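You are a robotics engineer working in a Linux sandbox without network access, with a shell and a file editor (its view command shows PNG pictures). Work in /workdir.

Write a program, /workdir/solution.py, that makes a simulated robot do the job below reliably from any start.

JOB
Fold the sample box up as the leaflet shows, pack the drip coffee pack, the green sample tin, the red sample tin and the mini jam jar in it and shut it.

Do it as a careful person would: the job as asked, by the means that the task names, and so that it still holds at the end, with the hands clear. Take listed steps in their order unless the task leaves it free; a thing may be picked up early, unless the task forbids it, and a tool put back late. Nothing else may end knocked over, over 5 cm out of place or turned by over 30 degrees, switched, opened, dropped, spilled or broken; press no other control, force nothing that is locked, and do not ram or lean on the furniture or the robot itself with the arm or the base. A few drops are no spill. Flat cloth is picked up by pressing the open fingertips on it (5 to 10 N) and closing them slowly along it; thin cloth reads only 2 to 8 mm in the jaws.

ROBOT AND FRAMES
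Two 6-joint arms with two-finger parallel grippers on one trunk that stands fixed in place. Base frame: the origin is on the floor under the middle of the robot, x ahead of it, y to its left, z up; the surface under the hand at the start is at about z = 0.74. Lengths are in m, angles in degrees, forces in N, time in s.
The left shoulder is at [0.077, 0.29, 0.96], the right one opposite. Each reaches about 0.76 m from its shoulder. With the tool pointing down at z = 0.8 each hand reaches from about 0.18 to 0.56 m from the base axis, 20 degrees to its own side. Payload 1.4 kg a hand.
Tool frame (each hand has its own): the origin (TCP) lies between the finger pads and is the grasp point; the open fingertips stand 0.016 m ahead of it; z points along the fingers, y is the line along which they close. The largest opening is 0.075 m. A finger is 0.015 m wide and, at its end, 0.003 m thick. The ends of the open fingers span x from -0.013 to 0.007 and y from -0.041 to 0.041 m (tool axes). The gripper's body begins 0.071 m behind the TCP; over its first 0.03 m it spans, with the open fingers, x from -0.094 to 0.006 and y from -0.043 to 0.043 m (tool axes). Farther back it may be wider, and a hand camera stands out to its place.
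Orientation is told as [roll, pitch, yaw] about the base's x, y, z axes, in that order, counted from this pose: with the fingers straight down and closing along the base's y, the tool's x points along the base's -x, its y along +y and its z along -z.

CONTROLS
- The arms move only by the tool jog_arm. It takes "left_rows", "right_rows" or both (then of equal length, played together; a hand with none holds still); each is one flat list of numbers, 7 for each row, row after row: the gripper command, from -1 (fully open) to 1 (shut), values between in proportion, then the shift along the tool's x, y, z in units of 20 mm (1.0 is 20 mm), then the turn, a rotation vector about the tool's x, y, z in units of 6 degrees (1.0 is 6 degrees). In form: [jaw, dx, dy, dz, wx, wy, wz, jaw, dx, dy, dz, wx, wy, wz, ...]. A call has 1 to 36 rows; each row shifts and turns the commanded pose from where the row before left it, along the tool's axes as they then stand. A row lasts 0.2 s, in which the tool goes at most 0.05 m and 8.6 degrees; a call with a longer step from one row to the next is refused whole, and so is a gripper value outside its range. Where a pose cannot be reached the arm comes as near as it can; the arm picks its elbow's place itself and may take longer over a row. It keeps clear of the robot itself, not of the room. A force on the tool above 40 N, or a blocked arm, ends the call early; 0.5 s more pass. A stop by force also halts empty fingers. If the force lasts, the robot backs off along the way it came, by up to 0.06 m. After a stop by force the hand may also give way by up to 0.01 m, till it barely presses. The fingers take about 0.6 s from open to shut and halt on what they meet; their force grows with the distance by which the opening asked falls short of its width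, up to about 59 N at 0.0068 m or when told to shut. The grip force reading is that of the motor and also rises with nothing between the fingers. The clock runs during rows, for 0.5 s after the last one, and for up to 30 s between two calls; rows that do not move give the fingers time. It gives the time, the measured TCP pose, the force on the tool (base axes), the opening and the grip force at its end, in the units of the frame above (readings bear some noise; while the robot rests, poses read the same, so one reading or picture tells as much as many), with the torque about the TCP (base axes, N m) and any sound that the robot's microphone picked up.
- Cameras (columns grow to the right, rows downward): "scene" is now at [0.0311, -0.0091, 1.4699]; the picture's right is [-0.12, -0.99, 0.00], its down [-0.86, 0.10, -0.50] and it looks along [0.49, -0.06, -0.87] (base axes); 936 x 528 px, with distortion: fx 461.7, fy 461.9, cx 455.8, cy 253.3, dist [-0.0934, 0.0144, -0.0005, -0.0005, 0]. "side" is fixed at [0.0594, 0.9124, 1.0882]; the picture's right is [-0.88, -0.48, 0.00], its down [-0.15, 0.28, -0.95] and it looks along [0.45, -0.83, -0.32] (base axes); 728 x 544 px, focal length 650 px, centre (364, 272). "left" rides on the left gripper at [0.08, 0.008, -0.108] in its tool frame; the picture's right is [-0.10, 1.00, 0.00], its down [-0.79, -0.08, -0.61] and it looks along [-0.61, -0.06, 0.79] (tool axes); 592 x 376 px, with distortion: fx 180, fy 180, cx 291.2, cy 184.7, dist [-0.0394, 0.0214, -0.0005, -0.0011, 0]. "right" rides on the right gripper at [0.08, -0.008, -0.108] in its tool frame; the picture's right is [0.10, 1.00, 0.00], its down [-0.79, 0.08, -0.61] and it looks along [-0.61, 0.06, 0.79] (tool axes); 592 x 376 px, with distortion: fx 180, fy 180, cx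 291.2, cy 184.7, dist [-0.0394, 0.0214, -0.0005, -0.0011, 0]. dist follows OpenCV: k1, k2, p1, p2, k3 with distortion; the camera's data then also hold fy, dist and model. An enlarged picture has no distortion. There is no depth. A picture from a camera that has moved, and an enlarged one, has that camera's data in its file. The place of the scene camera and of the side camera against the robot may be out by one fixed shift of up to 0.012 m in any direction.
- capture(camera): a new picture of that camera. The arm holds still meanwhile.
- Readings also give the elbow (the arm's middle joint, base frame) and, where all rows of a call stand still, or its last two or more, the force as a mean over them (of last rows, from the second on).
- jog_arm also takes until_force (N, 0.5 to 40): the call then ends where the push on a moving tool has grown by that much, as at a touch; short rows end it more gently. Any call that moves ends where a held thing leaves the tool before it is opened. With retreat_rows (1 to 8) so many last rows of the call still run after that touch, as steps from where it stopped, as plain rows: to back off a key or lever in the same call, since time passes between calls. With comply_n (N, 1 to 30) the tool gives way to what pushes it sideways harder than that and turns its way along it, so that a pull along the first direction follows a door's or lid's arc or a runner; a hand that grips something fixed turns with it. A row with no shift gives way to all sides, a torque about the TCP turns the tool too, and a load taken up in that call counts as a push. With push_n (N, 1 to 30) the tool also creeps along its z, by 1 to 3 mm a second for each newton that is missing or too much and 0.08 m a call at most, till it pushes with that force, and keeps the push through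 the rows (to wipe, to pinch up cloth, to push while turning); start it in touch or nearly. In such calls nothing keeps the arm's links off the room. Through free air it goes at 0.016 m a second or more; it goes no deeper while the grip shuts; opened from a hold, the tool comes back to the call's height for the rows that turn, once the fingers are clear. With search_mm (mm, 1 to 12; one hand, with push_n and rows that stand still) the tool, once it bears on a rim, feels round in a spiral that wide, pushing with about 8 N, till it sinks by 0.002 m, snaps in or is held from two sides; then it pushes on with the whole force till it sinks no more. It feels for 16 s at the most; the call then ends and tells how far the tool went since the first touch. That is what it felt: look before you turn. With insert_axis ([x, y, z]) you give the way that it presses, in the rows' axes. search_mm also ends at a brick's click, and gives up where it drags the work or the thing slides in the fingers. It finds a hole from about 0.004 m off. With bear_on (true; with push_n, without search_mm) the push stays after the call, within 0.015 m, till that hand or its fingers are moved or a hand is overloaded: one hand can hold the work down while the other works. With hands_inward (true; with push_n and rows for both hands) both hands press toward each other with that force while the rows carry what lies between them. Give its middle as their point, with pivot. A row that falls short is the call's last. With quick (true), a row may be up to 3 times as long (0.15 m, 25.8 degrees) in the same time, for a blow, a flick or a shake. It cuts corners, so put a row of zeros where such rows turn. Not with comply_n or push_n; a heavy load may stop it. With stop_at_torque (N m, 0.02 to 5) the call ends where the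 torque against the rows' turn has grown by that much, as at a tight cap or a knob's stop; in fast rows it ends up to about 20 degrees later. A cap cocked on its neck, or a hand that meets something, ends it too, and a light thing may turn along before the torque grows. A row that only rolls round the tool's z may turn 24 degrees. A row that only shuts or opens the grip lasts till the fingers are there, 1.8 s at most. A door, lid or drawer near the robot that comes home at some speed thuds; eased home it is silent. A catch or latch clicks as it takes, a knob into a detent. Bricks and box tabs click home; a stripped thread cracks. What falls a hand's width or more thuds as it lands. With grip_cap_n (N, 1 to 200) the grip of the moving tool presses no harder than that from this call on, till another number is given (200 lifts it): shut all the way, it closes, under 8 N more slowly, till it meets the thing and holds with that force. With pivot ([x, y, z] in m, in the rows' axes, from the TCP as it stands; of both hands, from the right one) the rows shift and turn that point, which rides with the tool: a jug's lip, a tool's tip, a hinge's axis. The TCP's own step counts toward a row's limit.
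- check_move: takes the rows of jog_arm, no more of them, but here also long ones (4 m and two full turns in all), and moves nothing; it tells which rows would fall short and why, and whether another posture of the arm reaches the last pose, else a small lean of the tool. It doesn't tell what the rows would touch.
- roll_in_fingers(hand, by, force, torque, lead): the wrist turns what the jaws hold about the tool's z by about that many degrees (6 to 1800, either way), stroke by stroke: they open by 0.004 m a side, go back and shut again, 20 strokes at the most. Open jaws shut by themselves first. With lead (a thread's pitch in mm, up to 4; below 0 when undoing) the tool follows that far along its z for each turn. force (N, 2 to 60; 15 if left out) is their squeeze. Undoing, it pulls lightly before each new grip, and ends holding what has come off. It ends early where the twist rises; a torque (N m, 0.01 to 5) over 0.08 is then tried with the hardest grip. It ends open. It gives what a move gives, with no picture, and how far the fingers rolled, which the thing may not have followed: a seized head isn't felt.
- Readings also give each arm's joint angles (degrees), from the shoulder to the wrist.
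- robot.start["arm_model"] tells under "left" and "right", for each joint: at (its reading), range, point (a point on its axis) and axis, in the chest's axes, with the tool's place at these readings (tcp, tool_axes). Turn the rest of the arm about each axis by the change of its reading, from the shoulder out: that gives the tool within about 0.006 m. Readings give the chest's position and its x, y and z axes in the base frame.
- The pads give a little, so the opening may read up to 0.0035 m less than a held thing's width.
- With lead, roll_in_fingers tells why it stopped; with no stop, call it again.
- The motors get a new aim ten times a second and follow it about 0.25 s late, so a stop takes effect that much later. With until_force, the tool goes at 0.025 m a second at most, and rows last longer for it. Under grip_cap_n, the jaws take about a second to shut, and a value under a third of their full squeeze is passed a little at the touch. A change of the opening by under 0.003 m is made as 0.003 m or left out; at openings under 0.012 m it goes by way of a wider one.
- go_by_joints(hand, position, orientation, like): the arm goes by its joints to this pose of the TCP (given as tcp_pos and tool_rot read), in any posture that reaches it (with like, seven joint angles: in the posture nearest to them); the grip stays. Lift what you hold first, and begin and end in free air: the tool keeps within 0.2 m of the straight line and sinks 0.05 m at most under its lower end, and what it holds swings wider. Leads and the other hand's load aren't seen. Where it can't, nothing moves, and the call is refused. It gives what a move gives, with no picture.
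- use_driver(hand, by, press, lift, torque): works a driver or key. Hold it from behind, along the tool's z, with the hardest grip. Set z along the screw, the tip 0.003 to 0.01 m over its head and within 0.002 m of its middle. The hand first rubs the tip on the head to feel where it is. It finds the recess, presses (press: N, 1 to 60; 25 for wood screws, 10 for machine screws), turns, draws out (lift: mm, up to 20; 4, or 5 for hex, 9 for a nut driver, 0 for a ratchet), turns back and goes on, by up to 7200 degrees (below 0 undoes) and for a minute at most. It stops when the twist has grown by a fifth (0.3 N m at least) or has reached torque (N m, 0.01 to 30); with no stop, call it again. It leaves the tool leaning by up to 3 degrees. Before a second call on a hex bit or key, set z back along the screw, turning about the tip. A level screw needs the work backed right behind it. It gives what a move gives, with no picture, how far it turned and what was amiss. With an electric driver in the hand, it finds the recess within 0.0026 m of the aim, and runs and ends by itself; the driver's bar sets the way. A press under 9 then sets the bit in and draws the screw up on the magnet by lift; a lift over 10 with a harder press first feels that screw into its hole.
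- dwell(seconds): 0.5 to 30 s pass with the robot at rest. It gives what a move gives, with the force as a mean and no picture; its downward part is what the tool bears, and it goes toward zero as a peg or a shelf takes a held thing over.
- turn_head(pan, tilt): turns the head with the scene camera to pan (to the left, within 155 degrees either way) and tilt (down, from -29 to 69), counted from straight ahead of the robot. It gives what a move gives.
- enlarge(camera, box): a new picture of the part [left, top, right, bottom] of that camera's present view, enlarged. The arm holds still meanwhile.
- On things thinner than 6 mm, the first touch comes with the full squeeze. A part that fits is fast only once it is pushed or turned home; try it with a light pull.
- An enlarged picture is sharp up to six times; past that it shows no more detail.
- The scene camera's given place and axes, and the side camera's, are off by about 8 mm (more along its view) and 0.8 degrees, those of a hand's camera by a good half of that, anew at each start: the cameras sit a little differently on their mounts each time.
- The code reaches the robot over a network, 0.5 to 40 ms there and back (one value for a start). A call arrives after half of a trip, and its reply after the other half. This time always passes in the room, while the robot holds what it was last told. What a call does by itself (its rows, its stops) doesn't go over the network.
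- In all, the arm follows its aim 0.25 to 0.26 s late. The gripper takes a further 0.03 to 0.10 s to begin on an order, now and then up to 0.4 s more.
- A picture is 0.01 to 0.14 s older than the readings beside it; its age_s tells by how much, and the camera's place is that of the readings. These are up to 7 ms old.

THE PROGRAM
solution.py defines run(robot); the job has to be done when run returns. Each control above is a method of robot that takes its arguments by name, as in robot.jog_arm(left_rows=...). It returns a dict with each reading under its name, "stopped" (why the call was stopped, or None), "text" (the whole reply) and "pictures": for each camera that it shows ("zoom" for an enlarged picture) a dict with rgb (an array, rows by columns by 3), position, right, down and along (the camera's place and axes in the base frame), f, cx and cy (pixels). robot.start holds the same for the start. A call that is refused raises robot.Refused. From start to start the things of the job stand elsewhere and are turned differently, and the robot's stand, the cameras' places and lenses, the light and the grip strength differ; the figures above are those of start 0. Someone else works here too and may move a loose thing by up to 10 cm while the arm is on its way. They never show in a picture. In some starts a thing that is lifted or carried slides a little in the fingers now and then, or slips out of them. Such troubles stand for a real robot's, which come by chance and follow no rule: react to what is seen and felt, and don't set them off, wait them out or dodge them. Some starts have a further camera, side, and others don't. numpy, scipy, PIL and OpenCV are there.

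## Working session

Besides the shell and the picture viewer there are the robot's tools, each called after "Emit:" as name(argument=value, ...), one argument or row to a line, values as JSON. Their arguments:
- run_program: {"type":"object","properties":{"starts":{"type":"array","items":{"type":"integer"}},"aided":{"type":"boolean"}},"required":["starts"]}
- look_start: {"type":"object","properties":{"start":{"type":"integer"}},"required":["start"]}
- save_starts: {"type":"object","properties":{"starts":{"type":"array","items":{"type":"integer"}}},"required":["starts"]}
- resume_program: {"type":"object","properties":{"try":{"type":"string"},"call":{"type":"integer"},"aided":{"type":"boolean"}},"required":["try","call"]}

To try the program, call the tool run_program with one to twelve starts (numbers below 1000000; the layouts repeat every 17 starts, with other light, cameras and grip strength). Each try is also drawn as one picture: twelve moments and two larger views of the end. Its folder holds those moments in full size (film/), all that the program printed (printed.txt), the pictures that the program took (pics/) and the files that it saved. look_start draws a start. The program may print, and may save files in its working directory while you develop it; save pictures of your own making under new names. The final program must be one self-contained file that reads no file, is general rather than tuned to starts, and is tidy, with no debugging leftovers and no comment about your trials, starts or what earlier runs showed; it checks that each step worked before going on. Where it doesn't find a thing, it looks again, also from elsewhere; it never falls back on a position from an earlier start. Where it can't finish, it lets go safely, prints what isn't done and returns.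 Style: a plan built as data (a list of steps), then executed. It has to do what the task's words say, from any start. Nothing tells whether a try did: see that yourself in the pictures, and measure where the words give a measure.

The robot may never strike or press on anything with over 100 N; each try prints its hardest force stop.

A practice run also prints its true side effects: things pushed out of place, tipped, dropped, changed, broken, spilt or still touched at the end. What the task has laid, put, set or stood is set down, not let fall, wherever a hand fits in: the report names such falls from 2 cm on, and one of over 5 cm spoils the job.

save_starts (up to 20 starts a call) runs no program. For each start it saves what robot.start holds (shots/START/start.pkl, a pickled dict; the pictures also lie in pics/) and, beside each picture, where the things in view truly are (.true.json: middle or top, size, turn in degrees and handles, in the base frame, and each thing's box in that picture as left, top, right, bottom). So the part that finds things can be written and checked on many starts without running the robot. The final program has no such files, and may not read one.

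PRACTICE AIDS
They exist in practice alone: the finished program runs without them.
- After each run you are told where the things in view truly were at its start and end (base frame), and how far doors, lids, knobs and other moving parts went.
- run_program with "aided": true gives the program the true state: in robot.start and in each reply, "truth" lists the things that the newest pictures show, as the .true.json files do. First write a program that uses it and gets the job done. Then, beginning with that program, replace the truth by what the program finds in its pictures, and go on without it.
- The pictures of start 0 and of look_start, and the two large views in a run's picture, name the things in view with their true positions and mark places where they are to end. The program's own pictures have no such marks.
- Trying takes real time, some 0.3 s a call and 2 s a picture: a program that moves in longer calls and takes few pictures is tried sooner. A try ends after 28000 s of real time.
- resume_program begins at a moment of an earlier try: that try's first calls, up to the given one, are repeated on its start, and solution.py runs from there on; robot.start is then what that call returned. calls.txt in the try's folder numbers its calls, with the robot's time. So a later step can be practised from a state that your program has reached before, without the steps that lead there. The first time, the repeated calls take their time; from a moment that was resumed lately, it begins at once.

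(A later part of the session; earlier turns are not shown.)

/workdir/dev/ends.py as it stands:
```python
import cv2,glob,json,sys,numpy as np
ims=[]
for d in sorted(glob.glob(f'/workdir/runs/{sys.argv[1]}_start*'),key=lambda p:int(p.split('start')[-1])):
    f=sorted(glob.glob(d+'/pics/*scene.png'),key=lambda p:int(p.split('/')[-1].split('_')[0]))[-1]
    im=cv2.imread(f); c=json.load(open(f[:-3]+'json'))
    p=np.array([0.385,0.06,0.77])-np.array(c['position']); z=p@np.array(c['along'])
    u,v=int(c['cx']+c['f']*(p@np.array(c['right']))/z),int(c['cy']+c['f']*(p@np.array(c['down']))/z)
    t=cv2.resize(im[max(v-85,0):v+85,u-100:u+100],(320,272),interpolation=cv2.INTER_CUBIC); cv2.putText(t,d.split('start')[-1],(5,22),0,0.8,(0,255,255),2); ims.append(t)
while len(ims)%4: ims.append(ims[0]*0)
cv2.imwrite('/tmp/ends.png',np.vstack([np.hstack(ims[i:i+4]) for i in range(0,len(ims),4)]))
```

Emit:
run_program(
  starts=[164,165,166,167,168,169,170,171,172,173,174,175],
)

```text
start 164: the program ran to its end; ended at 1182 s after 844 calls; force stops 0; side effects: none; picture: runs/182_start164/film.png
truly, at the start (base frame, m): sample box middle [0.374, 0.197, 0.741], turned -3.0 degrees; drip coffee pack middle [0.463, -0.042, 0.754], turned 95.0 degrees; sample box inside top [0.374, 0.198, 0.743], turned -3.0 degrees; sample tin middle [0.578, -0.033, 0.754], turned 36.0 degrees; sample tin middle [0.507, -0.136, 0.754], turned 152.0 degrees; mini jam jar middle [0.286, -0.149, 0.757], turned 130.0 degrees; sample box front wall middle [0.368, 0.093, 0.741], turned to -0.0 degrees (shut 90.0, open 0.0); sample box left front ear middle [0.257, 0.098, 0.741], turned to -0.0 degrees (shut 90.0, open 0.0); sample box wall top middle [0.366, 0.064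, 0.741], turned to -0.0 degrees (shut 90.0, open 0.0); sample box inner wall middle [0.365, 0.036, 0.741], turned to -0.0 degrees (shut 90.0, open 0.0); sample box left side middle [0.263, 0.203, 0.741], turned to 0.0 degrees (shut 90.0, open 0.0); sample box right front ear middle [0.479, 0.085, 0.741], turned to -0.0 degrees (shut 90.0, open 0.0); sample box right side middle [0.486, 0.19, 0.741], turned to 0.0 degrees (shut 90.0, open 0.0); sample box back wall middle [0.38, 0.301, 0.741], turned to -0.0 degrees (shut 90.0, open 0.0); sample box left back ear middle [0.269, 0.307, 0.741], turned to 0.0 degrees (shut 90.0, open 0.0); sample box right back ear middle [0.492, 0.294, 0.741], turned to 0.0 degrees (shut 90.0, open 0.0)
truly, at the end (base frame, m): sample box middle [0.401, 0.073, 0.741], turned -13.0 degrees; drip coffee pack middle [0.375, 0.111, 0.757], turned -14.0 degrees; sample box inside top [0.401, 0.074, 0.743], turned -13.0 degrees; sample tin middle [0.362, 0.057, 0.758], turned 36.0 degrees; sample tin middle [0.427, 0.04, 0.758], turned -163.0 degrees; mini jam jar middle [0.449, 0.102, 0.76], turned 160.0 degrees; sample box left back ear middle [0.361, 0.159, 0.767], turned to 93.0 degrees (shut 90.0, open 0.0); sample box back wall middle [0.419, 0.15, 0.767], turned to 88.8 degrees (shut 90.0, open 0.0); sample box left lid wing middle [0.321, 0.095, 0.77], turned to 87.9 degrees (shut 90.0, open 0.0); sample box left side middle [0.316, 0.093, 0.767], turned to 89.6 degrees (shut 90.0, open 0.0)
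truly, parts that move: sample box front wall turns from 90 (shut) to 0 (open) degrees: -0 at the start, -0.1 to 93.2 on the way, 89.5 at the end; sample box left front ear turns from 90 (shut) to 0 (open) degrees: -0 at the start, -1.3 to 131.7 on the way, 89.6 at the end; sample box wall top turns from 90 (shut) to 0 (open) degrees: -0 at the start, -0.1 to 97.8 on the way, 79.9 at the end; sample box inner wall turns from 90 (shut) to 0 (open) degrees: -0 at the start, -0.3 to 110.9 on the way, 99.2 at the end; sample box left side turns from 90 (shut) to 0 (open) degrees: 0 at the start, 0 to 125.4 on the way, 89.6 at the end; sample box right front ear turns from 90 (shut) to 0 (open) degrees: -0 at the start, -0 to 127.4 on the way, 89.6 at the end; sample box right side turns from 90 (shut) to 0 (open) degrees: 0 at the start, 0 to 130.2 on the way, 89 at the end; sample box back wall turns from 90 (shut) to 0 (open) degrees: -0 at the start, -0.7 to 90.7 on the way, 88.8 at the end
The box is folded, packed and shut.

start 165: the program ran to its end; ended at 1122 s after 842 calls; force stops 0; side effects: none; picture: runs/182_start165/film.png
truly, at the start (base frame, m): sample box middle [0.353, 0.104, 0.741], turned 1.0 degrees; drip coffee pack middle [0.291, -0.306, 0.754], turned -16.0 degrees; sample box inside top [0.353, 0.105, 0.743], turned 1.0 degrees; sample tin middle [0.35, -0.15, 0.754], turned 6.0 degrees; sample tin middle [0.428, -0.322, 0.754], turned -27.0 degrees; mini jam jar middle [0.236, -0.138, 0.757], turned -81.0 degrees; sample box left front ear middle [0.244, -0.004, 0.741], turned to -0.0 degrees (shut 90.0, open 0.0); sample box left side middle [0.242, 0.101, 0.741], turned to 0.0 degrees (shut 90.0, open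 0.0); sample box front wall middle [0.356, -0.001, 0.741], turned to -0.0 degrees (shut 90.0, open 0.0); sample box wall top middle [0.356, -0.029, 0.741], turned to -0.0 degrees (shut 90.0, open 0.0); sample box inner wall middle [0.357, -0.057, 0.741], turned to -0.0 degrees (shut 90.0, open 0.0); sample box left back ear middle [0.24, 0.205, 0.741], turned to 0.0 degrees (shut 90.0, open 0.0); sample box back wall middle [0.351, 0.208, 0.741], turned to -0.0 degrees (shut 90.0, open 0.0); sample box right front ear middle [0.467, 0.001, 0.741], turned to -0.0 degrees (shut 90.0, open 0.0); sample box right side middle [0.465, 0.106, 0.741], turned to 0.0 degrees (shut 90.0, open 0.0); sample box right back ear middle [0.463, 0.21, 0.741], turned to 0.0 degrees (shut 90.0, open 0.0)
truly, at the end (base frame, m): sample box middle [0.384, 0.054, 0.741], turned -15.0 degrees; drip coffee pack middle [0.362, 0.093, 0.757], turned -15.0 degrees; sample box inside top [0.384, 0.056, 0.743], turned -15.0 degrees; sample tin middle [0.343, 0.036, 0.758], turned 6.0 degrees; sample tin middle [0.41, 0.022, 0.758], turned 22.0 degrees; mini jam jar middle [0.433, 0.079, 0.76], turned -35.0 degrees; sample box left back ear middle [0.347, 0.143, 0.767], turned to 89.5 degrees (shut 90.0, open 0.0); sample box back wall middle [0.404, 0.131, 0.767], turned to 88.5 degrees (shut 90.0, open 0.0); sample box left lid wing middle [0.305, 0.079, 0.77], turned to 87.9 degrees (shut 90.0, open 0.0); sample box left side middle [0.3, 0.076, 0.767], turned to 89.5 degrees (shut 90.0, open 0.0)
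truly, parts that move: sample box left front ear turns from 90 (shut) to 0 (open) degrees: -0 at the start, -0.8 to 130.1 on the way, 89.6 at the end; sample box left side turns from 90 (shut) to 0 (open) degrees: 0 at the start, 0 to 134.6 on the way, 89.5 at the end; sample box front wall turns from 90 (shut) to 0 (open) degrees: -0 at the start, -0.1 to 93.1 on the way, 89.6 at the end; sample box wall top turns from 90 (shut) to 0 (open) degrees: -0 at the start, -0.1 to 97.4 on the way, 78.5 at the end; sample box inner wall turns from 90 (shut) to 0 (open) degrees: -0 at the start, -1.4 to 110.5 on the way, 100.6 at the end; sample box left back ear turns from 90 (shut) to 0 (open) degrees: 0 at the start, -0.8 to 159.1 on the way, 89.5 at the end; sample box back wall turns from 90 (shut) to 0 (open) degrees: -0 at the start, -2 to 90.6 on the way, 88.5 at the end; sample box right front ear turns from 90 (shut) to 0 (open) degrees: -0 at the start, -1.6 to 127 on the way, 89.6 at the end
The box is folded, packed and shut.

start 166: the program ran to its end; ended at 1094 s after 794 calls; force stops 3, the hardest at 40 N; side effects: none; picture: runs/182_start166/film.png
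truly, at the start (base frame, m): sample box middle [0.504, 0.278, 0.741], turned 21.0 degrees; drip coffee pack middle [0.328, -0.077, 0.754], turned -89.0 degrees; sample box inside top [0.504, 0.28, 0.743], turned 21.0 degrees; sample tin middle [0.463, -0.03, 0.754], turned 137.0 degrees; sample tin middle [0.31, 0.029, 0.754], turned 178.0 degrees; mini jam jar middle [0.536, 0.051, 0.757], turned 80.0 degrees; sample box left side middle [0.4, 0.238, 0.741], turned to 0.0 degrees (shut 90.0, open 0.0); sample box left back ear middle [0.363, 0.335, 0.741], turned to 0.0 degrees (shut 90.0, open 0.0); sample box left front ear middle [0.438, 0.14, 0.741], turned to -0.0 degrees (shut 90.0, open 0.0); sample box left lid wing middle [0.335, 0.434, 0.741], turned to 0.0 degrees (shut 90.0, open 0.0); sample box back wall middle [0.467, 0.376, 0.741], turned to -0.0 degrees (shut 90.0, open 0.0); sample box front wall middle [0.542, 0.181, 0.741], turned to -0.0 degrees (shut 90.0, open 0.0); sample box lid middle [0.431, 0.468, 0.741], turned to 0.0 degrees (shut 90.0, open 0.0); sample box wall top middle [0.552, 0.155, 0.741], turned to -0.0 degrees (shut 90.0, open 0.0); sample box inner wall middle [0.562, 0.128, 0.741], turned to -0.0 degrees (shut 90.0, open 0.0); sample box right side middle [0.608, 0.319, 0.741], turned to 0.0 degrees (shut 90.0, open 0.0)
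truly, at the end (base frame, m): sample box middle [0.395, 0.064, 0.741], turned -14.0 degrees; drip coffee pack middle [0.37, 0.104, 0.757], turned 165.0 degrees; sample box inside top [0.396, 0.066, 0.743], turned -14.0 degrees; sample tin middle [0.355, 0.052, 0.758], turned 139.0 degrees; sample tin middle [0.423, 0.033, 0.758], turned 179.0 degrees; mini jam jar middle [0.438, 0.086, 0.76], turned 126.0 degrees; sample box left back ear middle [0.357, 0.151, 0.767], turned to 91.1 degrees (shut 90.0, open 0.0); sample box back wall middle [0.415, 0.141, 0.767], turned to 88.6 degrees (shut 90.0, open 0.0); sample box left lid wing middle [0.316, 0.088, 0.769], turned to 87.9 degrees (shut 90.0, open 0.0); sample box left side middle [0.311, 0.085, 0.767], turned to 89.6 degrees (shut 90.0, open 0.0); sample box right back ear middle [0.47, 0.122, 0.767], turned to 91.9 degrees (shut 90.0, open 0.0)
truly, parts that move: sample box left side turns from 90 (shut) to 0 (open) degrees: 0 at the start, 0 to 136.5 on the way, 89.6 at the end; sample box left back ear turns from 90 (shut) to 0 (open) degrees: 0 at the start, -4.1 to 164.3 on the way, 91.1 at the end; sample box left front ear turns from 90 (shut) to 0 (open) degrees: -0 at the start, -4.1 to 125.6 on the way, 89.6 at the end; sample box left lid wing turns from 90 (shut) to 0 (open) degrees: 0 at the start, 0 to 147.5 on the way, 87.9 at the end; sample box back wall turns from 90 (shut) to 0 (open) degrees: -0 at the start, -1.7 to 90.7 on the way, 88.6 at the end; sample box front wall turns from 90 (shut) to 0 (open) degrees: -0 at the start, -0 to 92.4 on the way, 89.5 at the end; sample box lid turns from 90 (shut) to 0 (open) degrees: 0 at the start, -0.1 to 93.7 on the way, 93.7 at the end; sample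 box wall top turns from 90 (shut) to 0 (open) degrees: -0 at the start, -0.1 to 98.3 on the way, 79.6 at the end
The box is folded, packed and shut.

start 167: the program ran to its end; ended at 1152 s after 856 calls; force stops 3, the hardest at 40 N; side effects: none; picture: runs/182_start167/film.png
truly, at the start (base frame, m): sample box middle [0.337, 0.298, 0.741], turned 21.0 degrees; drip coffee pack middle [0.379, -0.083, 0.754], turned 174.0 degrees; sample box inside top [0.337, 0.3, 0.743], turned 21.0 degrees; sample tin middle [0.479, -0.147, 0.754], turned 91.0 degrees; sample tin middle [0.542, 0.089, 0.754], turned -5.0 degrees; mini jam jar middle [0.287, 0.006, 0.757], turned -12.0 degrees; sample box front wall middle [0.374, 0.2, 0.741], turned to -0.0 degrees (shut 90.0, open 0.0); sample box left side middle [0.233, 0.259, 0.741], turned to 0.0 degrees (shut 90.0, open 0.0); sample box wall top middle [0.384, 0.174, 0.741], turned to -0.0 degrees (shut 90.0, open 0.0); sample box left front ear middle [0.27, 0.161, 0.741], turned to -0.0 degrees (shut 90.0, open 0.0); sample box back wall middle [0.301, 0.396, 0.741], turned to -0.0 degrees (shut 90.0, open 0.0); sample box right side middle [0.442, 0.337, 0.741], turned to 0.0 degrees (shut 90.0, open 0.0); sample box inner wall middle [0.394, 0.148, 0.741], turned to -0.0 degrees (shut 90.0, open 0.0); sample box left back ear middle [0.196, 0.356, 0.741], turned to 0.0 degrees (shut 90.0, open 0.0); sample box right front ear middle [0.479, 0.239, 0.741], turned to -0.0 degrees (shut 90.0, open 0.0); sample box right back ear middle [0.405, 0.434, 0.741], turned to 0.0 degrees (shut 90.0, open 0.0)
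truly, at the end (base frame, m): sample box middle [0.382, 0.052, 0.741], turned -16.0 degrees; drip coffee pack middle [0.361, 0.089, 0.757], turned 163.0 degrees; sample box inside top [0.383, 0.054, 0.743], turned -16.0 degrees; sample tin middle [0.341, 0.038, 0.758], turned 136.0 degrees; sample tin middle [0.405, 0.019, 0.758], turned 85.0 degrees; mini jam jar middle [0.43, 0.079, 0.76], turned 10.0 degrees; sample box left back ear middle [0.347, 0.14, 0.767], turned to 92.0 degrees (shut 90.0, open 0.0); sample box back wall middle [0.405, 0.129, 0.767], turned to 87.8 degrees (shut 90.0, open 0.0); sample box left lid wing middle [0.304, 0.079, 0.771], turned to 89.0 degrees (shut 90.0, open 0.0); sample box left side middle [0.299, 0.077, 0.767], turned to 89.6 degrees (shut 90.0, open 0.0)
truly, parts that move: sample box front wall turns from 90 (shut) to 0 (open) degrees: -0 at the start, -0 to 92.7 on the way, 89.6 at the end; sample box left side turns from 90 (shut) to 0 (open) degrees: 0 at the start, 0 to 136.1 on the way, 89.6 at the end; sample box wall top turns from 90 (shut) to 0 (open) degrees: -0 at the start, -0.2 to 97.6 on the way, 81.7 at the end; sample box left front ear turns from 90 (shut) to 0 (open) degrees: -0 at the start, -3.2 to 131.1 on the way, 89.6 at the end; sample box back wall turns from 90 (shut) to 0 (open) degrees: -0 at the start, -0.4 to 90.6 on the way, 87.8 at the end; sample box right side turns from 90 (shut) to 0 (open) degrees: 0 at the start, 0 to 134 on the way, 90 at the end; sample box inner wall turns from 90 (shut) to 0 (open) degrees: -0 at the start, -0.4 to 111.9 on the way, 98.5 at the end; sample box left back ear turns from 90 (shut) to 0 (open) degrees: 0 at the start, -3.1 to 158.3 on the way, 92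 at the end
The box is folded, packed and shut.

start 168: the program ran to its end; ended at 1474 s after 971 calls; force stops 3, the hardest at 40 N; side effects: none; picture: runs/182_start168/film.png
truly, at the start (base frame, m): sample box middle [0.383, 0.217, 0.741], turned 26.0 degrees; drip coffee pack middle [0.446, -0.053, 0.754], turned 31.0 degrees; sample box inside top [0.383, 0.219, 0.743], turned 26.0 degrees; sample tin middle [0.546, 0.001, 0.754], turned 141.0 degrees; sample tin middle [0.648, -0.125, 0.754], turned 108.0 degrees; mini jam jar middle [0.359, -0.162, 0.757], turned -145.0 degrees; sample box left side middle [0.283, 0.168, 0.741], turned to 0.0 degrees (shut 90.0, open 0.0); sample box back wall middle [0.338, 0.311, 0.741], turned to -0.0 degrees (shut 90.0, open 0.0); sample box left back ear middle [0.238, 0.262, 0.741], turned to 0.0 degrees (shut 90.0, open 0.0); sample box front wall middle [0.429, 0.123, 0.741], turned to -0.0 degrees (shut 90.0, open 0.0); sample box left front ear middle [0.329, 0.074, 0.741], turned to -0.0 degrees (shut 90.0, open 0.0); sample box wall top middle [0.441, 0.098, 0.741], turned to -0.0 degrees (shut 90.0, open 0.0); sample box right side middle [0.484, 0.266, 0.741], turned to -0.0 degrees (shut 90.0, open 0.0); sample box inner wall middle [0.453, 0.073, 0.741], turned to -0.0 degrees (shut 90.0, open 0.0); sample box right back ear middle [0.439, 0.359, 0.741], turned to 0.0 degrees (shut 90.0, open 0.0); sample box right front ear middle [0.53, 0.171, 0.741], turned to -0.0 degrees (shut 90.0, open 0.0)
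truly, at the end (base frame, m): sample box middle [0.385, 0.062, 0.741], turned -6.0 degrees; drip coffee pack middle [0.357, 0.096, 0.757], turned -7.0 degrees; sample box inside top [0.385, 0.064, 0.743], turned -6.0 degrees; sample tin middle [0.348, 0.042, 0.758], turned 165.0 degrees; sample tin middle [0.415, 0.031, 0.758], turned 132.0 degrees; mini jam jar middle [0.427, 0.093, 0.76], turned -91.0 degrees; sample box left back ear middle [0.335, 0.142, 0.767], turned to 92.1 degrees (shut 90.0, open 0.0); sample box back wall middle [0.394, 0.141, 0.767], turned to 87.8 degrees (shut 90.0, open 0.0); sample box right back ear middle [0.451, 0.13, 0.767], turned to 92.3 degrees (shut 90.0, open 0.0); sample box left lid wing middle [0.303, 0.074, 0.771], turned to 88.4 degrees (shut 90.0, open 0.0); sample box left side middle [0.299, 0.071, 0.767], turned to 89.6 degrees (shut 90.0, open 0.0); sample box lid middle [0.386, 0.069, 0.791], turned to 92.9 degrees (shut 90.0, open 0.0)
truly, parts that move: sample box left side turns from 90 (shut) to 0 (open) degrees: 0 at the start, 0 to 136.2 on the way, 89.6 at the end; sample box back wall turns from 90 (shut) to 0 (open) degrees: -0 at the start, -0.3 to 90.6 on the way, 87.8 at the end; sample box left back ear turns from 90 (shut) to 0 (open) degrees: 0 at the start, -3.4 to 160.4 on the way, 92.1 at the end; sample box front wall turns from 90 (shut) to 0 (open) degrees: -0 at the start, -0 to 92.3 on the way, 89.5 at the end; sample box left front ear turns from 90 (shut) to 0 (open) degrees: -0 at the start, -3.4 to 130.2 on the way, 89.6 at the end; sample box wall top turns from 90 (shut) to 0 (open) degrees: -0 at the start, -0.2 to 97.6 on the way, 80.6 at the end; sample box right side turns from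 90 (shut) to 0 (open) degrees: -0 at the start, -0.1 to 128.9 on the way, 89.4 at the end; sample box inner wall turns from 90 (shut) to 0 (open) degrees: -0 at the start, -0.2 to 109.3 on the way, 98.5 at the end
The box is folded, packed and shut.

start 169: the program ran to its end; ended at 1063 s after 783 calls; force stops 1, the hardest at 40 N; side effects: none; picture: runs/182_start169/film.png
truly, at the start (base frame, m): sample box middle [0.33, 0.201, 0.741], turned -4.0 degrees; drip coffee pack middle [0.34, -0.142, 0.754], turned -177.0 degrees; sample box inside top [0.33, 0.202, 0.743], turned -4.0 degrees; sample tin middle [0.522, -0.167, 0.754], turned -86.0 degrees; sample tin middle [0.384, -0.055, 0.754], turned 156.0 degrees; mini jam jar middle [0.549, 0.052, 0.757], turned 116.0 degrees; sample box front wall middle [0.323, 0.097, 0.741], turned to -0.0 degrees (shut 90.0, open 0.0); sample box left side middle [0.218, 0.208, 0.741], turned to 0.0 degrees (shut 90.0, open 0.0); sample box left front ear middle [0.211, 0.103, 0.741], turned to -0.0 degrees (shut 90.0, open 0.0); sample box wall top middle [0.321, 0.068, 0.741], turned to -0.0 degrees (shut 90.0, open 0.0); sample box inner wall middle [0.319, 0.04, 0.741], turned to -0.0 degrees (shut 90.0, open 0.0); sample box back wall middle [0.337, 0.305, 0.741], turned to -0.0 degrees (shut 90.0, open 0.0); sample box right side middle [0.441, 0.193, 0.741], turned to 0.0 degrees (shut 90.0, open 0.0); sample box left back ear middle [0.225, 0.311, 0.741], turned to 0.0 degrees (shut 90.0, open 0.0); sample box right front ear middle [0.434, 0.088, 0.741], turned to -0.0 degrees (shut 90.0, open 0.0); sample box right back ear middle [0.448, 0.297, 0.741], turned to 0.0 degrees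 (shut 90.0, open 0.0)
truly, at the end (base frame, m): sample box middle [0.387, 0.07, 0.741], turned -12.0 degrees; drip coffee pack middle [0.36, 0.108, 0.757], turned 167.0 degrees; sample box inside top [0.387, 0.071, 0.743], turned -12.0 degrees; sample tin middle [0.348, 0.052, 0.758], turned -111.0 degrees; sample tin middle [0.412, 0.039, 0.758], turned -156.0 degrees; mini jam jar middle [0.429, 0.089, 0.76], turned 160.0 degrees; sample box left back ear middle [0.345, 0.156, 0.767], turned to 89.6 degrees (shut 90.0, open 0.0); sample box back wall middle [0.403, 0.148, 0.767], turned to 89.4 degrees (shut 90.0, open 0.0); sample box left lid wing middle [0.306, 0.09, 0.769], turned to 87.9 degrees (shut 90.0, open 0.0); sample box left side middle [0.302, 0.087, 0.767], turned to 89.5 degrees (shut 90.0, open 0.0); sample box right back ear middle [0.459, 0.131, 0.767], turned to 92.3 degrees (shut 90.0, open 0.0)
truly, parts that move: sample box front wall turns from 90 (shut) to 0 (open) degrees: -0 at the start, -0 to 92 on the way, 89.5 at the end; sample box left side turns from 90 (shut) to 0 (open) degrees: 0 at the start, 0 to 135.2 on the way, 89.5 at the end; sample box left front ear turns from 90 (shut) to 0 (open) degrees: -0 at the start, -1.8 to 132.4 on the way, 89.6 at the end; sample box wall top turns from 90 (shut) to 0 (open) degrees: -0 at the start, -0.1 to 97.6 on the way, 79.5 at the end; sample box inner wall turns from 90 (shut) to 0 (open) degrees: -0 at the start, -0.3 to 110.7 on the way, 99.6 at the end; sample box back wall turns from 90 (shut) to 0 (open) degrees: -0 at the start, -1.3 to 90.6 on the way, 89.4 at the end; sample box right side turns from 90 (shut) to 0 (open) degrees: 0 at the start, 0 to 137.2 on the way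, 89.3 at the end; sample box left back ear turns from 90 (shut) to 0 (open) degrees: 0 at the start, -1.8 to 162.2 on the way, 89.6 at the end
The green tin has slipped out of the fingers; looking for it.
The box is folded, packed and shut.

start 170: the program ran to its end; ended at 1294 s after 889 calls; force stops 0; side effects: none; picture: runs/182_start170/film.png
truly, at the start (base frame, m): sample box middle [0.388, 0.19, 0.741], turned 11.0 degrees; drip coffee pack middle [0.442, -0.24, 0.754], turned 178.0 degrees; sample box inside top [0.388, 0.192, 0.743], turned 11.0 degrees; sample tin middle [0.529, -0.028, 0.754], turned 130.0 degrees; sample tin middle [0.666, -0.145, 0.754], turned -112.0 degrees; mini jam jar middle [0.455, -0.121, 0.757], turned -110.0 degrees; sample box left side middle [0.279, 0.17, 0.741], turned to 0.0 degrees (shut 90.0, open 0.0); sample box left front ear middle [0.298, 0.067, 0.741], turned to -0.0 degrees (shut 90.0, open 0.0); sample box front wall middle [0.408, 0.088, 0.741], turned to -0.0 degrees (shut 90.0, open 0.0); sample box wall top middle [0.413, 0.06, 0.741], turned to -0.0 degrees (shut 90.0, open 0.0); sample box inner wall middle [0.418, 0.033, 0.741], turned to 0.0 degrees (shut 90.0, open 0.0); sample box left back ear middle [0.26, 0.272, 0.741], turned to 0.0 degrees (shut 90.0, open 0.0); sample box back wall middle [0.369, 0.293, 0.741], turned to -0.0 degrees (shut 90.0, open 0.0); sample box right side middle [0.498, 0.211, 0.741], turned to 0.0 degrees (shut 90.0, open 0.0); sample box right front ear middle [0.517, 0.108, 0.741], turned to -0.0 degrees (shut 90.0, open 0.0); sample box right back ear middle [0.479, 0.313, 0.741], turned to 0.0 degrees (shut 90.0, open 0.0)
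truly, at the end (base frame, m): sample box middle [0.39, 0.065, 0.741], turned -17.0 degrees; drip coffee pack middle [0.367, 0.102, 0.757], turned 163.0 degrees; sample box inside top [0.39, 0.066, 0.743], turned -17.0 degrees; sample tin middle [0.347, 0.052, 0.758], turned 173.0 degrees; sample tin middle [0.415, 0.03, 0.758], turned -99.0 degrees; mini jam jar middle [0.438, 0.087, 0.76], turned -70.0 degrees; sample box left back ear middle [0.355, 0.153, 0.767], turned to 91.6 degrees (shut 90.0, open 0.0); sample box back wall middle [0.413, 0.141, 0.767], turned to 87.8 degrees (shut 90.0, open 0.0); sample box left lid wing middle [0.312, 0.092, 0.771], turned to 87.9 degrees (shut 90.0, open 0.0); sample box left side middle [0.307, 0.089, 0.767], turned to 89.5 degrees (shut 90.0, open 0.0)
truly, parts that move: sample box left side turns from 90 (shut) to 0 (open) degrees: 0 at the start, 0 to 127.6 on the way, 89.5 at the end; sample box left front ear turns from 90 (shut) to 0 (open) degrees: -0 at the start, -0 to 131.9 on the way, 89.6 at the end; sample box front wall turns from 90 (shut) to 0 (open) degrees: -0 at the start, -0.1 to 91.7 on the way, 89.5 at the end; sample box wall top turns from 90 (shut) to 0 (open) degrees: -0 at the start, -0.2 to 97.4 on the way, 80.7 at the end; sample box inner wall turns from 90 (shut) to 0 (open) degrees: 0 at the start, -1.1 to 109.6 on the way, 98.3 at the end; sample box left back ear turns from 90 (shut) to 0 (open) degrees: 0 at the start, 0 to 162.7 on the way, 91.6 at the end; sample box back wall turns from 90 (shut) to 0 (open) degrees: -0 at the start, -2.1 to 90.6 on the way, 87.8 at the end; sample box right side turns from 90 (shut) to 0 (open) degrees: 0 at the start, 0 to 137.6 on the way, 89.5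 at the end
The box is folded, packed and shut.

start 171: the program ran to its end; ended at 1271 s after 865 calls; force stops 1, the hardest at 40 N; side effects: none; picture: runs/182_start171/film.png
truly, at the start (base frame, m): sample box middle [0.365, 0.077, 0.741], turned 9.0 degrees; drip coffee pack middle [0.269, -0.268, 0.754], turned -153.0 degrees; sample box inside top [0.365, 0.079, 0.743], turned 9.0 degrees; sample tin middle [0.543, -0.178, 0.754], turned -13.0 degrees; sample tin middle [0.379, -0.226, 0.754], turned 1.0 degrees; mini jam jar middle [0.284, -0.163, 0.757], turned 156.0 degrees; sample box left side middle [0.255, 0.06, 0.741], turned to 0.0 degrees (shut 90.0, open 0.0); sample box left front ear middle [0.271, -0.044, 0.741], turned to -0.0 degrees (shut 90.0, open 0.0); sample box left back ear middle [0.239, 0.163, 0.741], turned to 0.0 degrees (shut 90.0, open 0.0); sample box front wall middle [0.381, -0.026, 0.741], turned to -0.0 degrees (shut 90.0, open 0.0); sample box back wall middle [0.349, 0.18, 0.741], turned to -0.0 degrees (shut 90.0, open 0.0); sample box wall top middle [0.385, -0.054, 0.741], turned to -0.0 degrees (shut 90.0, open 0.0); sample box inner wall middle [0.389, -0.082, 0.741], turned to 0.0 degrees (shut 90.0, open 0.0); sample box left lid wing middle [0.234, 0.266, 0.741], turned to 0.0 degrees (shut 90.0, open 0.0); sample box right side middle [0.475, 0.094, 0.741], turned to 0.0 degrees (shut 90.0, open 0.0); sample box lid middle [0.334, 0.278, 0.741], turned to 0.0 degrees (shut 90.0, open 0.0)
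truly, at the end (base frame, m): sample box middle [0.381, -0.016, 0.741], turned -6.0 degrees; drip coffee pack middle [0.354, 0.019, 0.757], turned 173.0 degrees; sample box inside top [0.381, -0.014, 0.743], turned -6.0 degrees; sample tin middle [0.341, -0.038, 0.758], turned 11.0 degrees; sample tin middle [0.411, -0.045, 0.758], turned 39.0 degrees; mini jam jar middle [0.425, 0.019, 0.76], turned -166.0 degrees; sample box wall top middle [0.373, -0.091, 0.792], turned to 80.1 degrees (shut 90.0, open 0.0); sample box left front ear middle [0.315, -0.085, 0.767], turned to 89.6 degrees (shut 90.0, open 0.0); sample box front wall middle [0.372, -0.095, 0.767], turned to 89.5 degrees (shut 90.0, open 0.0); sample box inner wall middle [0.373, -0.088, 0.768], turned to 99.2 degrees (shut 90.0, open 0.0); sample box lid flap middle [0.373, -0.084, 0.766], turned to 87.5 degrees (shut 90.0, open 0.0); sample box left back ear middle [0.331, 0.065, 0.767], turned to 92.5 degrees (shut 90.0, open 0.0); sample box right front ear middle [0.43, -0.098, 0.767], turned to 89.6 degrees (shut 90.0, open 0.0)
truly, parts that move: sample box left side turns from 90 (shut) to 0 (open) degrees: 0 at the start, 0 to 134.8 on the way, 89.5 at the end; sample box left front ear turns from 90 (shut) to 0 (open) degrees: -0 at the start, -1.1 to 129.7 on the way, 89.6 at the end; sample box left back ear turns from 90 (shut) to 0 (open) degrees: 0 at the start, -1.1 to 159.8 on the way, 92.5 at the end; sample box front wall turns from 90 (shut) to 0 (open) degrees: -0 at the start, -0.1 to 93.2 on the way, 89.5 at the end; sample box back wall turns from 90 (shut) to 0 (open) degrees: -0 at the start, -2.8 to 90.6 on the way, 89.6 at the end; sample box wall top turns from 90 (shut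) to 0 (open) degrees: -0 at the start, -0.1 to 97.4 on the way, 80.1 at the end; sample box inner wall turns from 90 (shut) to 0 (open) degrees: 0 at the start, -1.4 to 109.4 on the way, 99.2 at the end; sample box left lid wing turns from 90 (shut) to 0 (open) degrees: 0 at the start, 0 to 150.3 on the way, 87.9 at the end
The box is folded, packed and shut.

start 172: the program ran to its end; ended at 1300 s after 928 calls; force stops 3, the hardest at 40 N; side effects: none; picture: runs/182_start172/film.png
truly, at the start (base frame, m): sample box middle [0.479, 0.123, 0.741], turned -27.0 degrees; drip coffee pack middle [0.489, -0.297, 0.754], turned 61.0 degrees; sample box inside top [0.48, 0.124, 0.743], turned -27.0 degrees; sample tin middle [0.624, -0.115, 0.754], turned -159.0 degrees; sample tin middle [0.361, -0.121, 0.754], turned 11.0 degrees; mini jam jar middle [0.397, -0.198, 0.757], turned 133.0 degrees; sample box left front ear middle [0.332, 0.081, 0.741], turned to -0.0 degrees (shut 90.0, open 0.0); sample box left side middle [0.38, 0.174, 0.741], turned to 0.0 degrees (shut 90.0, open 0.0); sample box front wall middle [0.431, 0.03, 0.741], turned to -0.0 degrees (shut 90.0, open 0.0); sample box wall top middle [0.418, 0.005, 0.741], turned to -0.0 degrees (shut 90.0, open 0.0); sample box inner wall middle [0.405, -0.02, 0.741], turned to -0.0 degrees (shut 90.0, open 0.0); sample box left back ear middle [0.428, 0.266, 0.741], turned to 0.0 degrees (shut 90.0, open 0.0); sample box right front ear middle [0.53, -0.022, 0.741], turned to -0.0 degrees (shut 90.0, open 0.0); sample box back wall middle [0.527, 0.215, 0.741], turned to -0.0 degrees (shut 90.0, open 0.0); sample box right side middle [0.579, 0.071, 0.741], turned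 to 0.0 degrees (shut 90.0, open 0.0); sample box left lid wing middle [0.485, 0.352, 0.741], turned to 0.0 degrees (shut 90.0, open 0.0)
truly, at the end (base frame, m): sample box middle [0.375, 0.071, 0.741], turned -6.0 degrees; drip coffee pack middle [0.344, 0.106, 0.757], turned -5.0 degrees; sample box inside top [0.375, 0.073, 0.743], turned -6.0 degrees; sample tin middle [0.336, 0.049, 0.758], turned -149.0 degrees; sample tin middle [0.406, 0.041, 0.758], turned 66.0 degrees; mini jam jar middle [0.418, 0.105, 0.76], turned -170.0 degrees; sample box left back ear middle [0.324, 0.151, 0.767], turned to 91.9 degrees (shut 90.0, open 0.0); sample box back wall middle [0.382, 0.15, 0.767], turned to 89.0 degrees (shut 90.0, open 0.0); sample box right back ear middle [0.44, 0.139, 0.767], turned to 93.2 degrees (shut 90.0, open 0.0); sample box left lid wing middle [0.293, 0.082, 0.769], turned to 89.2 degrees (shut 90.0, open 0.0); sample box left side middle [0.289, 0.079, 0.767], turned to 89.6 degrees (shut 90.0, open 0.0); sample box lid middle [0.375, 0.077, 0.788], turned to 93.5 degrees (shut 90.0, open 0.0)
truly, parts that move: sample box left front ear turns from 90 (shut) to 0 (open) degrees: -0 at the start, -0.1 to 129.3 on the way, 89.6 at the end; sample box left side turns from 90 (shut) to 0 (open) degrees: 0 at the start, 0 to 134.2 on the way, 89.6 at the end; sample box front wall turns from 90 (shut) to 0 (open) degrees: -0 at the start, -0.1 to 92.5 on the way, 89.5 at the end; sample box wall top turns from 90 (shut) to 0 (open) degrees: -0 at the start, -0.2 to 98.2 on the way, 83.7 at the end; sample box inner wall turns from 90 (shut) to 0 (open) degrees: -0 at the start, -0.8 to 110.5 on the way, 95.5 at the end; sample box left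 back ear turns from 90 (shut) to 0 (open) degrees: 0 at the start, -0.1 to 162.9 on the way, 91.9 at the end; sample box right front ear turns from 90 (shut) to 0 (open) degrees: -0 at the start, -2.9 to 132.5 on the way, 89.6 at the end; sample box back wall turns from 90 (shut) to 0 (open) degrees: -0 at the start, -0.5 to 90.7 on the way, 89 at the end
The jam jar has slipped out of the fingers; looking for it.
The box is folded, packed and shut.

start 173: the program ran to its end; ended at 1066 s after 772 calls; force stops 3, the hardest at 40 N; side effects: none; picture: runs/182_start173/film.png
truly, at the start (base frame, m): sample box middle [0.406, 0.128, 0.741], turned 39.0 degrees; drip coffee pack middle [0.535, -0.156, 0.754], turned 20.0 degrees; sample box inside top [0.405, 0.13, 0.743], turned 39.0 degrees; sample tin middle [0.346, -0.12, 0.754], turned -13.0 degrees; sample tin middle [0.267, -0.307, 0.754], turned 89.0 degrees; mini jam jar middle [0.428, -0.258, 0.757], turned -130.0 degrees; sample box left side middle [0.319, 0.059, 0.741], turned to 0.0 degrees (shut 90.0, open 0.0); sample box left back ear middle [0.254, 0.14, 0.741], turned to 0.0 degrees (shut 90.0, open 0.0); sample box left front ear middle [0.385, -0.023, 0.741], turned to -0.0 degrees (shut 90.0, open 0.0); sample box back wall middle [0.341, 0.21, 0.741], turned to -0.0 degrees (shut 90.0, open 0.0); sample box left lid wing middle [0.198, 0.226, 0.741], turned to 0.0 degrees (shut 90.0, open 0.0); sample box front wall middle [0.471, 0.047, 0.741], turned to -0.0 degrees (shut 90.0, open 0.0); sample box wall top middle [0.489, 0.025, 0.741], turned to -0.0 degrees (shut 90.0, open 0.0); sample box inner wall middle [0.507, 0.003, 0.741], turned to 0.0 degrees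 (shut 90.0, open 0.0); sample box lid middle [0.279, 0.287, 0.741], turned to 0.0 degrees (shut 90.0, open 0.0); sample box right side middle [0.493, 0.198, 0.741], turned to 0.0 degrees (shut 90.0, open 0.0)
truly, at the end (base frame, m): sample box middle [0.382, 0.073, 0.741], turned -14.0 degrees; drip coffee pack middle [0.36, 0.111, 0.757], turned -14.0 degrees; sample box inside top [0.383, 0.075, 0.743], turned -14.0 degrees; sample tin middle [0.342, 0.058, 0.758], turned -11.0 degrees; sample tin middle [0.409, 0.039, 0.758], turned 119.0 degrees; mini jam jar middle [0.431, 0.099, 0.76], turned -100.0 degrees; sample box left back ear middle [0.344, 0.16, 0.767], turned to 93.2 degrees (shut 90.0, open 0.0); sample box back wall middle [0.402, 0.151, 0.767], turned to 88.1 degrees (shut 90.0, open 0.0); sample box left lid wing middle [0.303, 0.098, 0.769], turned to 88.3 degrees (shut 90.0, open 0.0); sample box left side middle [0.298, 0.094, 0.767], turned to 89.8 degrees (shut 90.0, open 0.0)
truly, parts that move: sample box left side turns from 90 (shut) to 0 (open) degrees: 0 at the start, 0 to 136.2 on the way, 89.8 at the end; sample box left back ear turns from 90 (shut) to 0 (open) degrees: 0 at the start, -3.4 to 162.8 on the way, 93.2 at the end; sample box left front ear turns from 90 (shut) to 0 (open) degrees: -0 at the start, -3.4 to 130.9 on the way, 89.6 at the end; sample box back wall turns from 90 (shut) to 0 (open) degrees: -0 at the start, -1.3 to 90.7 on the way, 88.1 at the end; sample box left lid wing turns from 90 (shut) to 0 (open) degrees: 0 at the start, 0 to 149.7 on the way, 88.3 at the end; sample box front wall turns from 90 (shut) to 0 (open) degrees: -0 at the start, -0.2 to 92.2 on the way, 89.5 at the end; sample box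 wall top turns from 90 (shut) to 0 (open) degrees: -0 at the start, -0.1 to 98.3 on the way, 81.2 at the end; sample box inner wall turns from 90 (shut) to 0 (open) degrees: 0 at the start, -1.4 to 110.3 on the way, 97.9 at the end
The box is folded, packed and shut.

start 174: the program ran to its end; ended at 1168 s after 880 calls; force stops 2, the hardest at 40 N; side effects: none; picture: runs/182_start174/film.png
truly, at the start (base frame, m): sample box middle [0.436, 0.275, 0.741], turned -3.0 degrees; drip coffee pack middle [0.329, -0.187, 0.754], turned -93.0 degrees; sample box inside top [0.436, 0.277, 0.743], turned -3.0 degrees; sample tin middle [0.542, -0.016, 0.754], turned 124.0 degrees; sample tin middle [0.418, -0.19, 0.754], turned 106.0 degrees; mini jam jar middle [0.386, -0.043, 0.757], turned 43.0 degrees; sample box left front ear middle [0.32, 0.176, 0.741], turned to -0.0 degrees (shut 90.0, open 0.0); sample box front wall middle [0.431, 0.171, 0.741], turned to -0.0 degrees (shut 90.0, open 0.0); sample box wall top middle [0.43, 0.143, 0.741], turned to -0.0 degrees (shut 90.0, open 0.0); sample box left side middle [0.325, 0.281, 0.741], turned to 0.0 degrees (shut 90.0, open 0.0); sample box inner wall middle [0.428, 0.115, 0.741], turned to 0.0 degrees (shut 90.0, open 0.0); sample box right front ear middle [0.542, 0.165, 0.741], turned to -0.0 degrees (shut 90.0, open 0.0); sample box left back ear middle [0.33, 0.385, 0.741], turned to 0.0 degrees (shut 90.0, open 0.0); sample box back wall middle [0.441, 0.38, 0.741], turned to -0.0 degrees (shut 90.0, open 0.0); sample box right side middle [0.548, 0.27, 0.741], turned to 0.0 degrees (shut 90.0, open 0.0); sample box right back ear middle [0.553, 0.374, 0.741], turned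 to 0.0 degrees (shut 90.0, open 0.0)
truly, at the end (base frame, m): sample box middle [0.372, 0.064, 0.741], turned -14.0 degrees; drip coffee pack middle [0.35, 0.101, 0.757], turned 166.0 degrees; sample box inside top [0.373, 0.066, 0.743], turned -14.0 degrees; sample tin middle [0.331, 0.045, 0.758], turned 126.0 degrees; sample tin middle [0.399, 0.032, 0.758], turned 154.0 degrees; mini jam jar middle [0.419, 0.085, 0.76], turned 75.0 degrees; sample box left back ear middle [0.333, 0.151, 0.767], turned to 90.1 degrees (shut 90.0, open 0.0); sample box back wall middle [0.391, 0.142, 0.767], turned to 87.6 degrees (shut 90.0, open 0.0); sample box left lid wing middle [0.293, 0.087, 0.772], turned to 87.9 degrees (shut 90.0, open 0.0); sample box left side middle [0.288, 0.085, 0.767], turned to 89.6 degrees (shut 90.0, open 0.0)
truly, parts that move: sample box left front ear turns from 90 (shut) to 0 (open) degrees: -0 at the start, -3.3 to 130.7 on the way, 89.6 at the end; sample box front wall turns from 90 (shut) to 0 (open) degrees: -0 at the start, -0.6 to 92.1 on the way, 89.5 at the end; sample box wall top turns from 90 (shut) to 0 (open) degrees: -0 at the start, -0.1 to 97.3 on the way, 79.2 at the end; sample box left side turns from 90 (shut) to 0 (open) degrees: 0 at the start, 0 to 136.1 on the way, 89.6 at the end; sample box inner wall turns from 90 (shut) to 0 (open) degrees: 0 at the start, -1.8 to 110.4 on the way, 99.8 at the end; sample box right front ear turns from 90 (shut) to 0 (open) degrees: -0 at the start, -0.2 to 127.8 on the way, 89.6 at the end; sample box left back ear turns from 90 (shut) to 0 (open) degrees: 0 at the start, -3.3 to 159.1 on the way, 90.1 at the end; sample box back wall turns from 90 (shut) to 0 (open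) degrees: -0 at the start, -1.9 to 90.6 on the way, 87.6 at the end
The box is folded, packed and shut.

start 175: the program ran to its end; ended at 1315 s after 934 calls; force stops 1, the hardest at 40 N; side effects: none; picture: runs/182_start175/film.png
truly, at the start (base frame, m): sample box middle [0.428, 0.017, 0.741], turned -19.0 degrees; drip coffee pack middle [0.536, -0.227, 0.754], turned -85.0 degrees; sample box inside top [0.428, 0.018, 0.743], turned -19.0 degrees; sample tin middle [0.306, -0.239, 0.754], turned 66.0 degrees; sample tin middle [0.651, -0.175, 0.754], turned -82.0 degrees; mini jam jar middle [0.404, -0.294, 0.757], turned -66.0 degrees; sample box left front ear middle [0.288, -0.046, 0.741], turned to -0.0 degrees (shut 90.0, open 0.0); sample box left side middle [0.323, 0.053, 0.741], turned to 0.0 degrees (shut 90.0, open 0.0); sample box front wall middle [0.393, -0.082, 0.741], turned to -0.0 degrees (shut 90.0, open 0.0); sample box wall top middle [0.384, -0.109, 0.741], turned to -0.0 degrees (shut 90.0, open 0.0); sample box left back ear middle [0.357, 0.151, 0.741], turned to 0.0 degrees (shut 90.0, open 0.0); sample box inner wall middle [0.375, -0.135, 0.741], turned to -0.0 degrees (shut 90.0, open 0.0); sample box back wall middle [0.462, 0.115, 0.741], turned to -0.0 degrees (shut 90.0, open 0.0); sample box right front ear middle [0.498, -0.119, 0.741], turned to -0.0 degrees (shut 90.0, open 0.0); sample box right side middle [0.533, -0.02, 0.741], turned to 0.0 degrees (shut 90.0, open 0.0); sample box left lid wing middle [0.401, 0.245, 0.741], turned to 0.0 degrees (shut 90.0, open 0.0)
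truly, at the end (base frame, m): sample box middle [0.386, 0.058, 0.741], turned -14.0 degrees; drip coffee pack middle [0.362, 0.096, 0.757], turned 166.0 degrees; sample box inside top [0.386, 0.06, 0.743], turned -14.0 degrees; sample tin middle [0.345, 0.043, 0.758], turned 112.0 degrees; sample tin middle [0.413, 0.024, 0.758], turned -36.0 degrees; mini jam jar middle [0.434, 0.088, 0.76], turned -20.0 degrees; sample box left back ear middle [0.346, 0.144, 0.767], turned to 92.6 degrees (shut 90.0, open 0.0); sample box back wall middle [0.404, 0.136, 0.767], turned to 88.6 degrees (shut 90.0, open 0.0); sample box left lid wing middle [0.307, 0.081, 0.77], turned to 90.1 degrees (shut 90.0, open 0.0); sample box left side middle [0.301, 0.079, 0.767], turned to 89.6 degrees (shut 90.0, open 0.0)
truly, parts that move: sample box left front ear turns from 90 (shut) to 0 (open) degrees: -0 at the start, -0.3 to 131.2 on the way, 89.6 at the end; sample box left side turns from 90 (shut) to 0 (open) degrees: 0 at the start, 0 to 134.3 on the way, 89.6 at the end; sample box front wall turns from 90 (shut) to 0 (open) degrees: -0 at the start, -0.1 to 93.4 on the way, 89.5 at the end; sample box wall top turns from 90 (shut) to 0 (open) degrees: -0 at the start, -0.1 to 97.3 on the way, 80.2 at the end; sample box left back ear turns from 90 (shut) to 0 (open) degrees: 0 at the start, -0.3 to 163.7 on the way, 92.6 at the end; sample box inner wall turns from 90 (shut) to 0 (open) degrees: -0 at the start, -1.4 to 106.3 on the way, 98.9 at the end; sample box back wall turns from 90 (shut) to 0 (open) degrees: -0 at the start, -0.8 to 90.7 on the way, 88.6 at the end; sample box right front ear turns from 90 (shut) to 0 (open) degrees: -0 at the start, -0 to 131 on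 the way, 89.6 at the end
The box is folded, packed and shut.
```

```bash
cd /workdir && cmp solution.py dev/final_182.py && cat src/*.py | cmp - solution.py && echo same && ls -d runs/182_* && for d in runs/182_*; do echo "$d: $(tr '\n' '|' < $d/printed.txt)"; done && python3 dev/ends.py 182 && ls -la /tmp/ends.png && ls runs/182_start164 runs/182_start164/film
```

```text
same
runs/182_start164
runs/182_start165
runs/182_start166
runs/182_start167
runs/182_start168
runs/182_start169
runs/182_start170
runs/182_start171
runs/182_start172
runs/182_start173
runs/182_start174
runs/182_start175
runs/182_start164: The box is folded, packed and shut.|
runs/182_start165: The box is folded, packed and shut.|
runs/182_start166: The box is folded, packed and shut.|
runs/182_start167: The box is folded, packed and shut.|
runs/182_start168: The box is folded, packed and shut.|
runs/182_start169: The green tin has slipped out of the fingers; looking for it.|The box is folded, packed and shut.|
runs/182_start170: The box is folded, packed and shut.|
runs/182_start171: The box is folded, packed and shut.|
runs/182_start172: The jam jar has slipped out of the fingers; looking for it.|The box is folded, packed and shut.|
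runs/182_start173: The box is folded, packed and shut.|
runs/182_start174: The box is folded, packed and shut.|
runs/182_start175: The box is folded, packed and shut.|
-rw-r--r-- 1 agent agent 1279624 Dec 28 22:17 /tmp/ends.png
runs/182_start164:
calls.txt
film
film.png
pics
printed.txt
solution.py

runs/182_start164/film:
00_0s.png
01_185s.png
02_338s.png
03_492s.png
04_661s.png
05_744s.png
06_851s.png
07_965s.png
08_1022s.png
09_1083s.png
10_1145s.png
11_1182s.png
```

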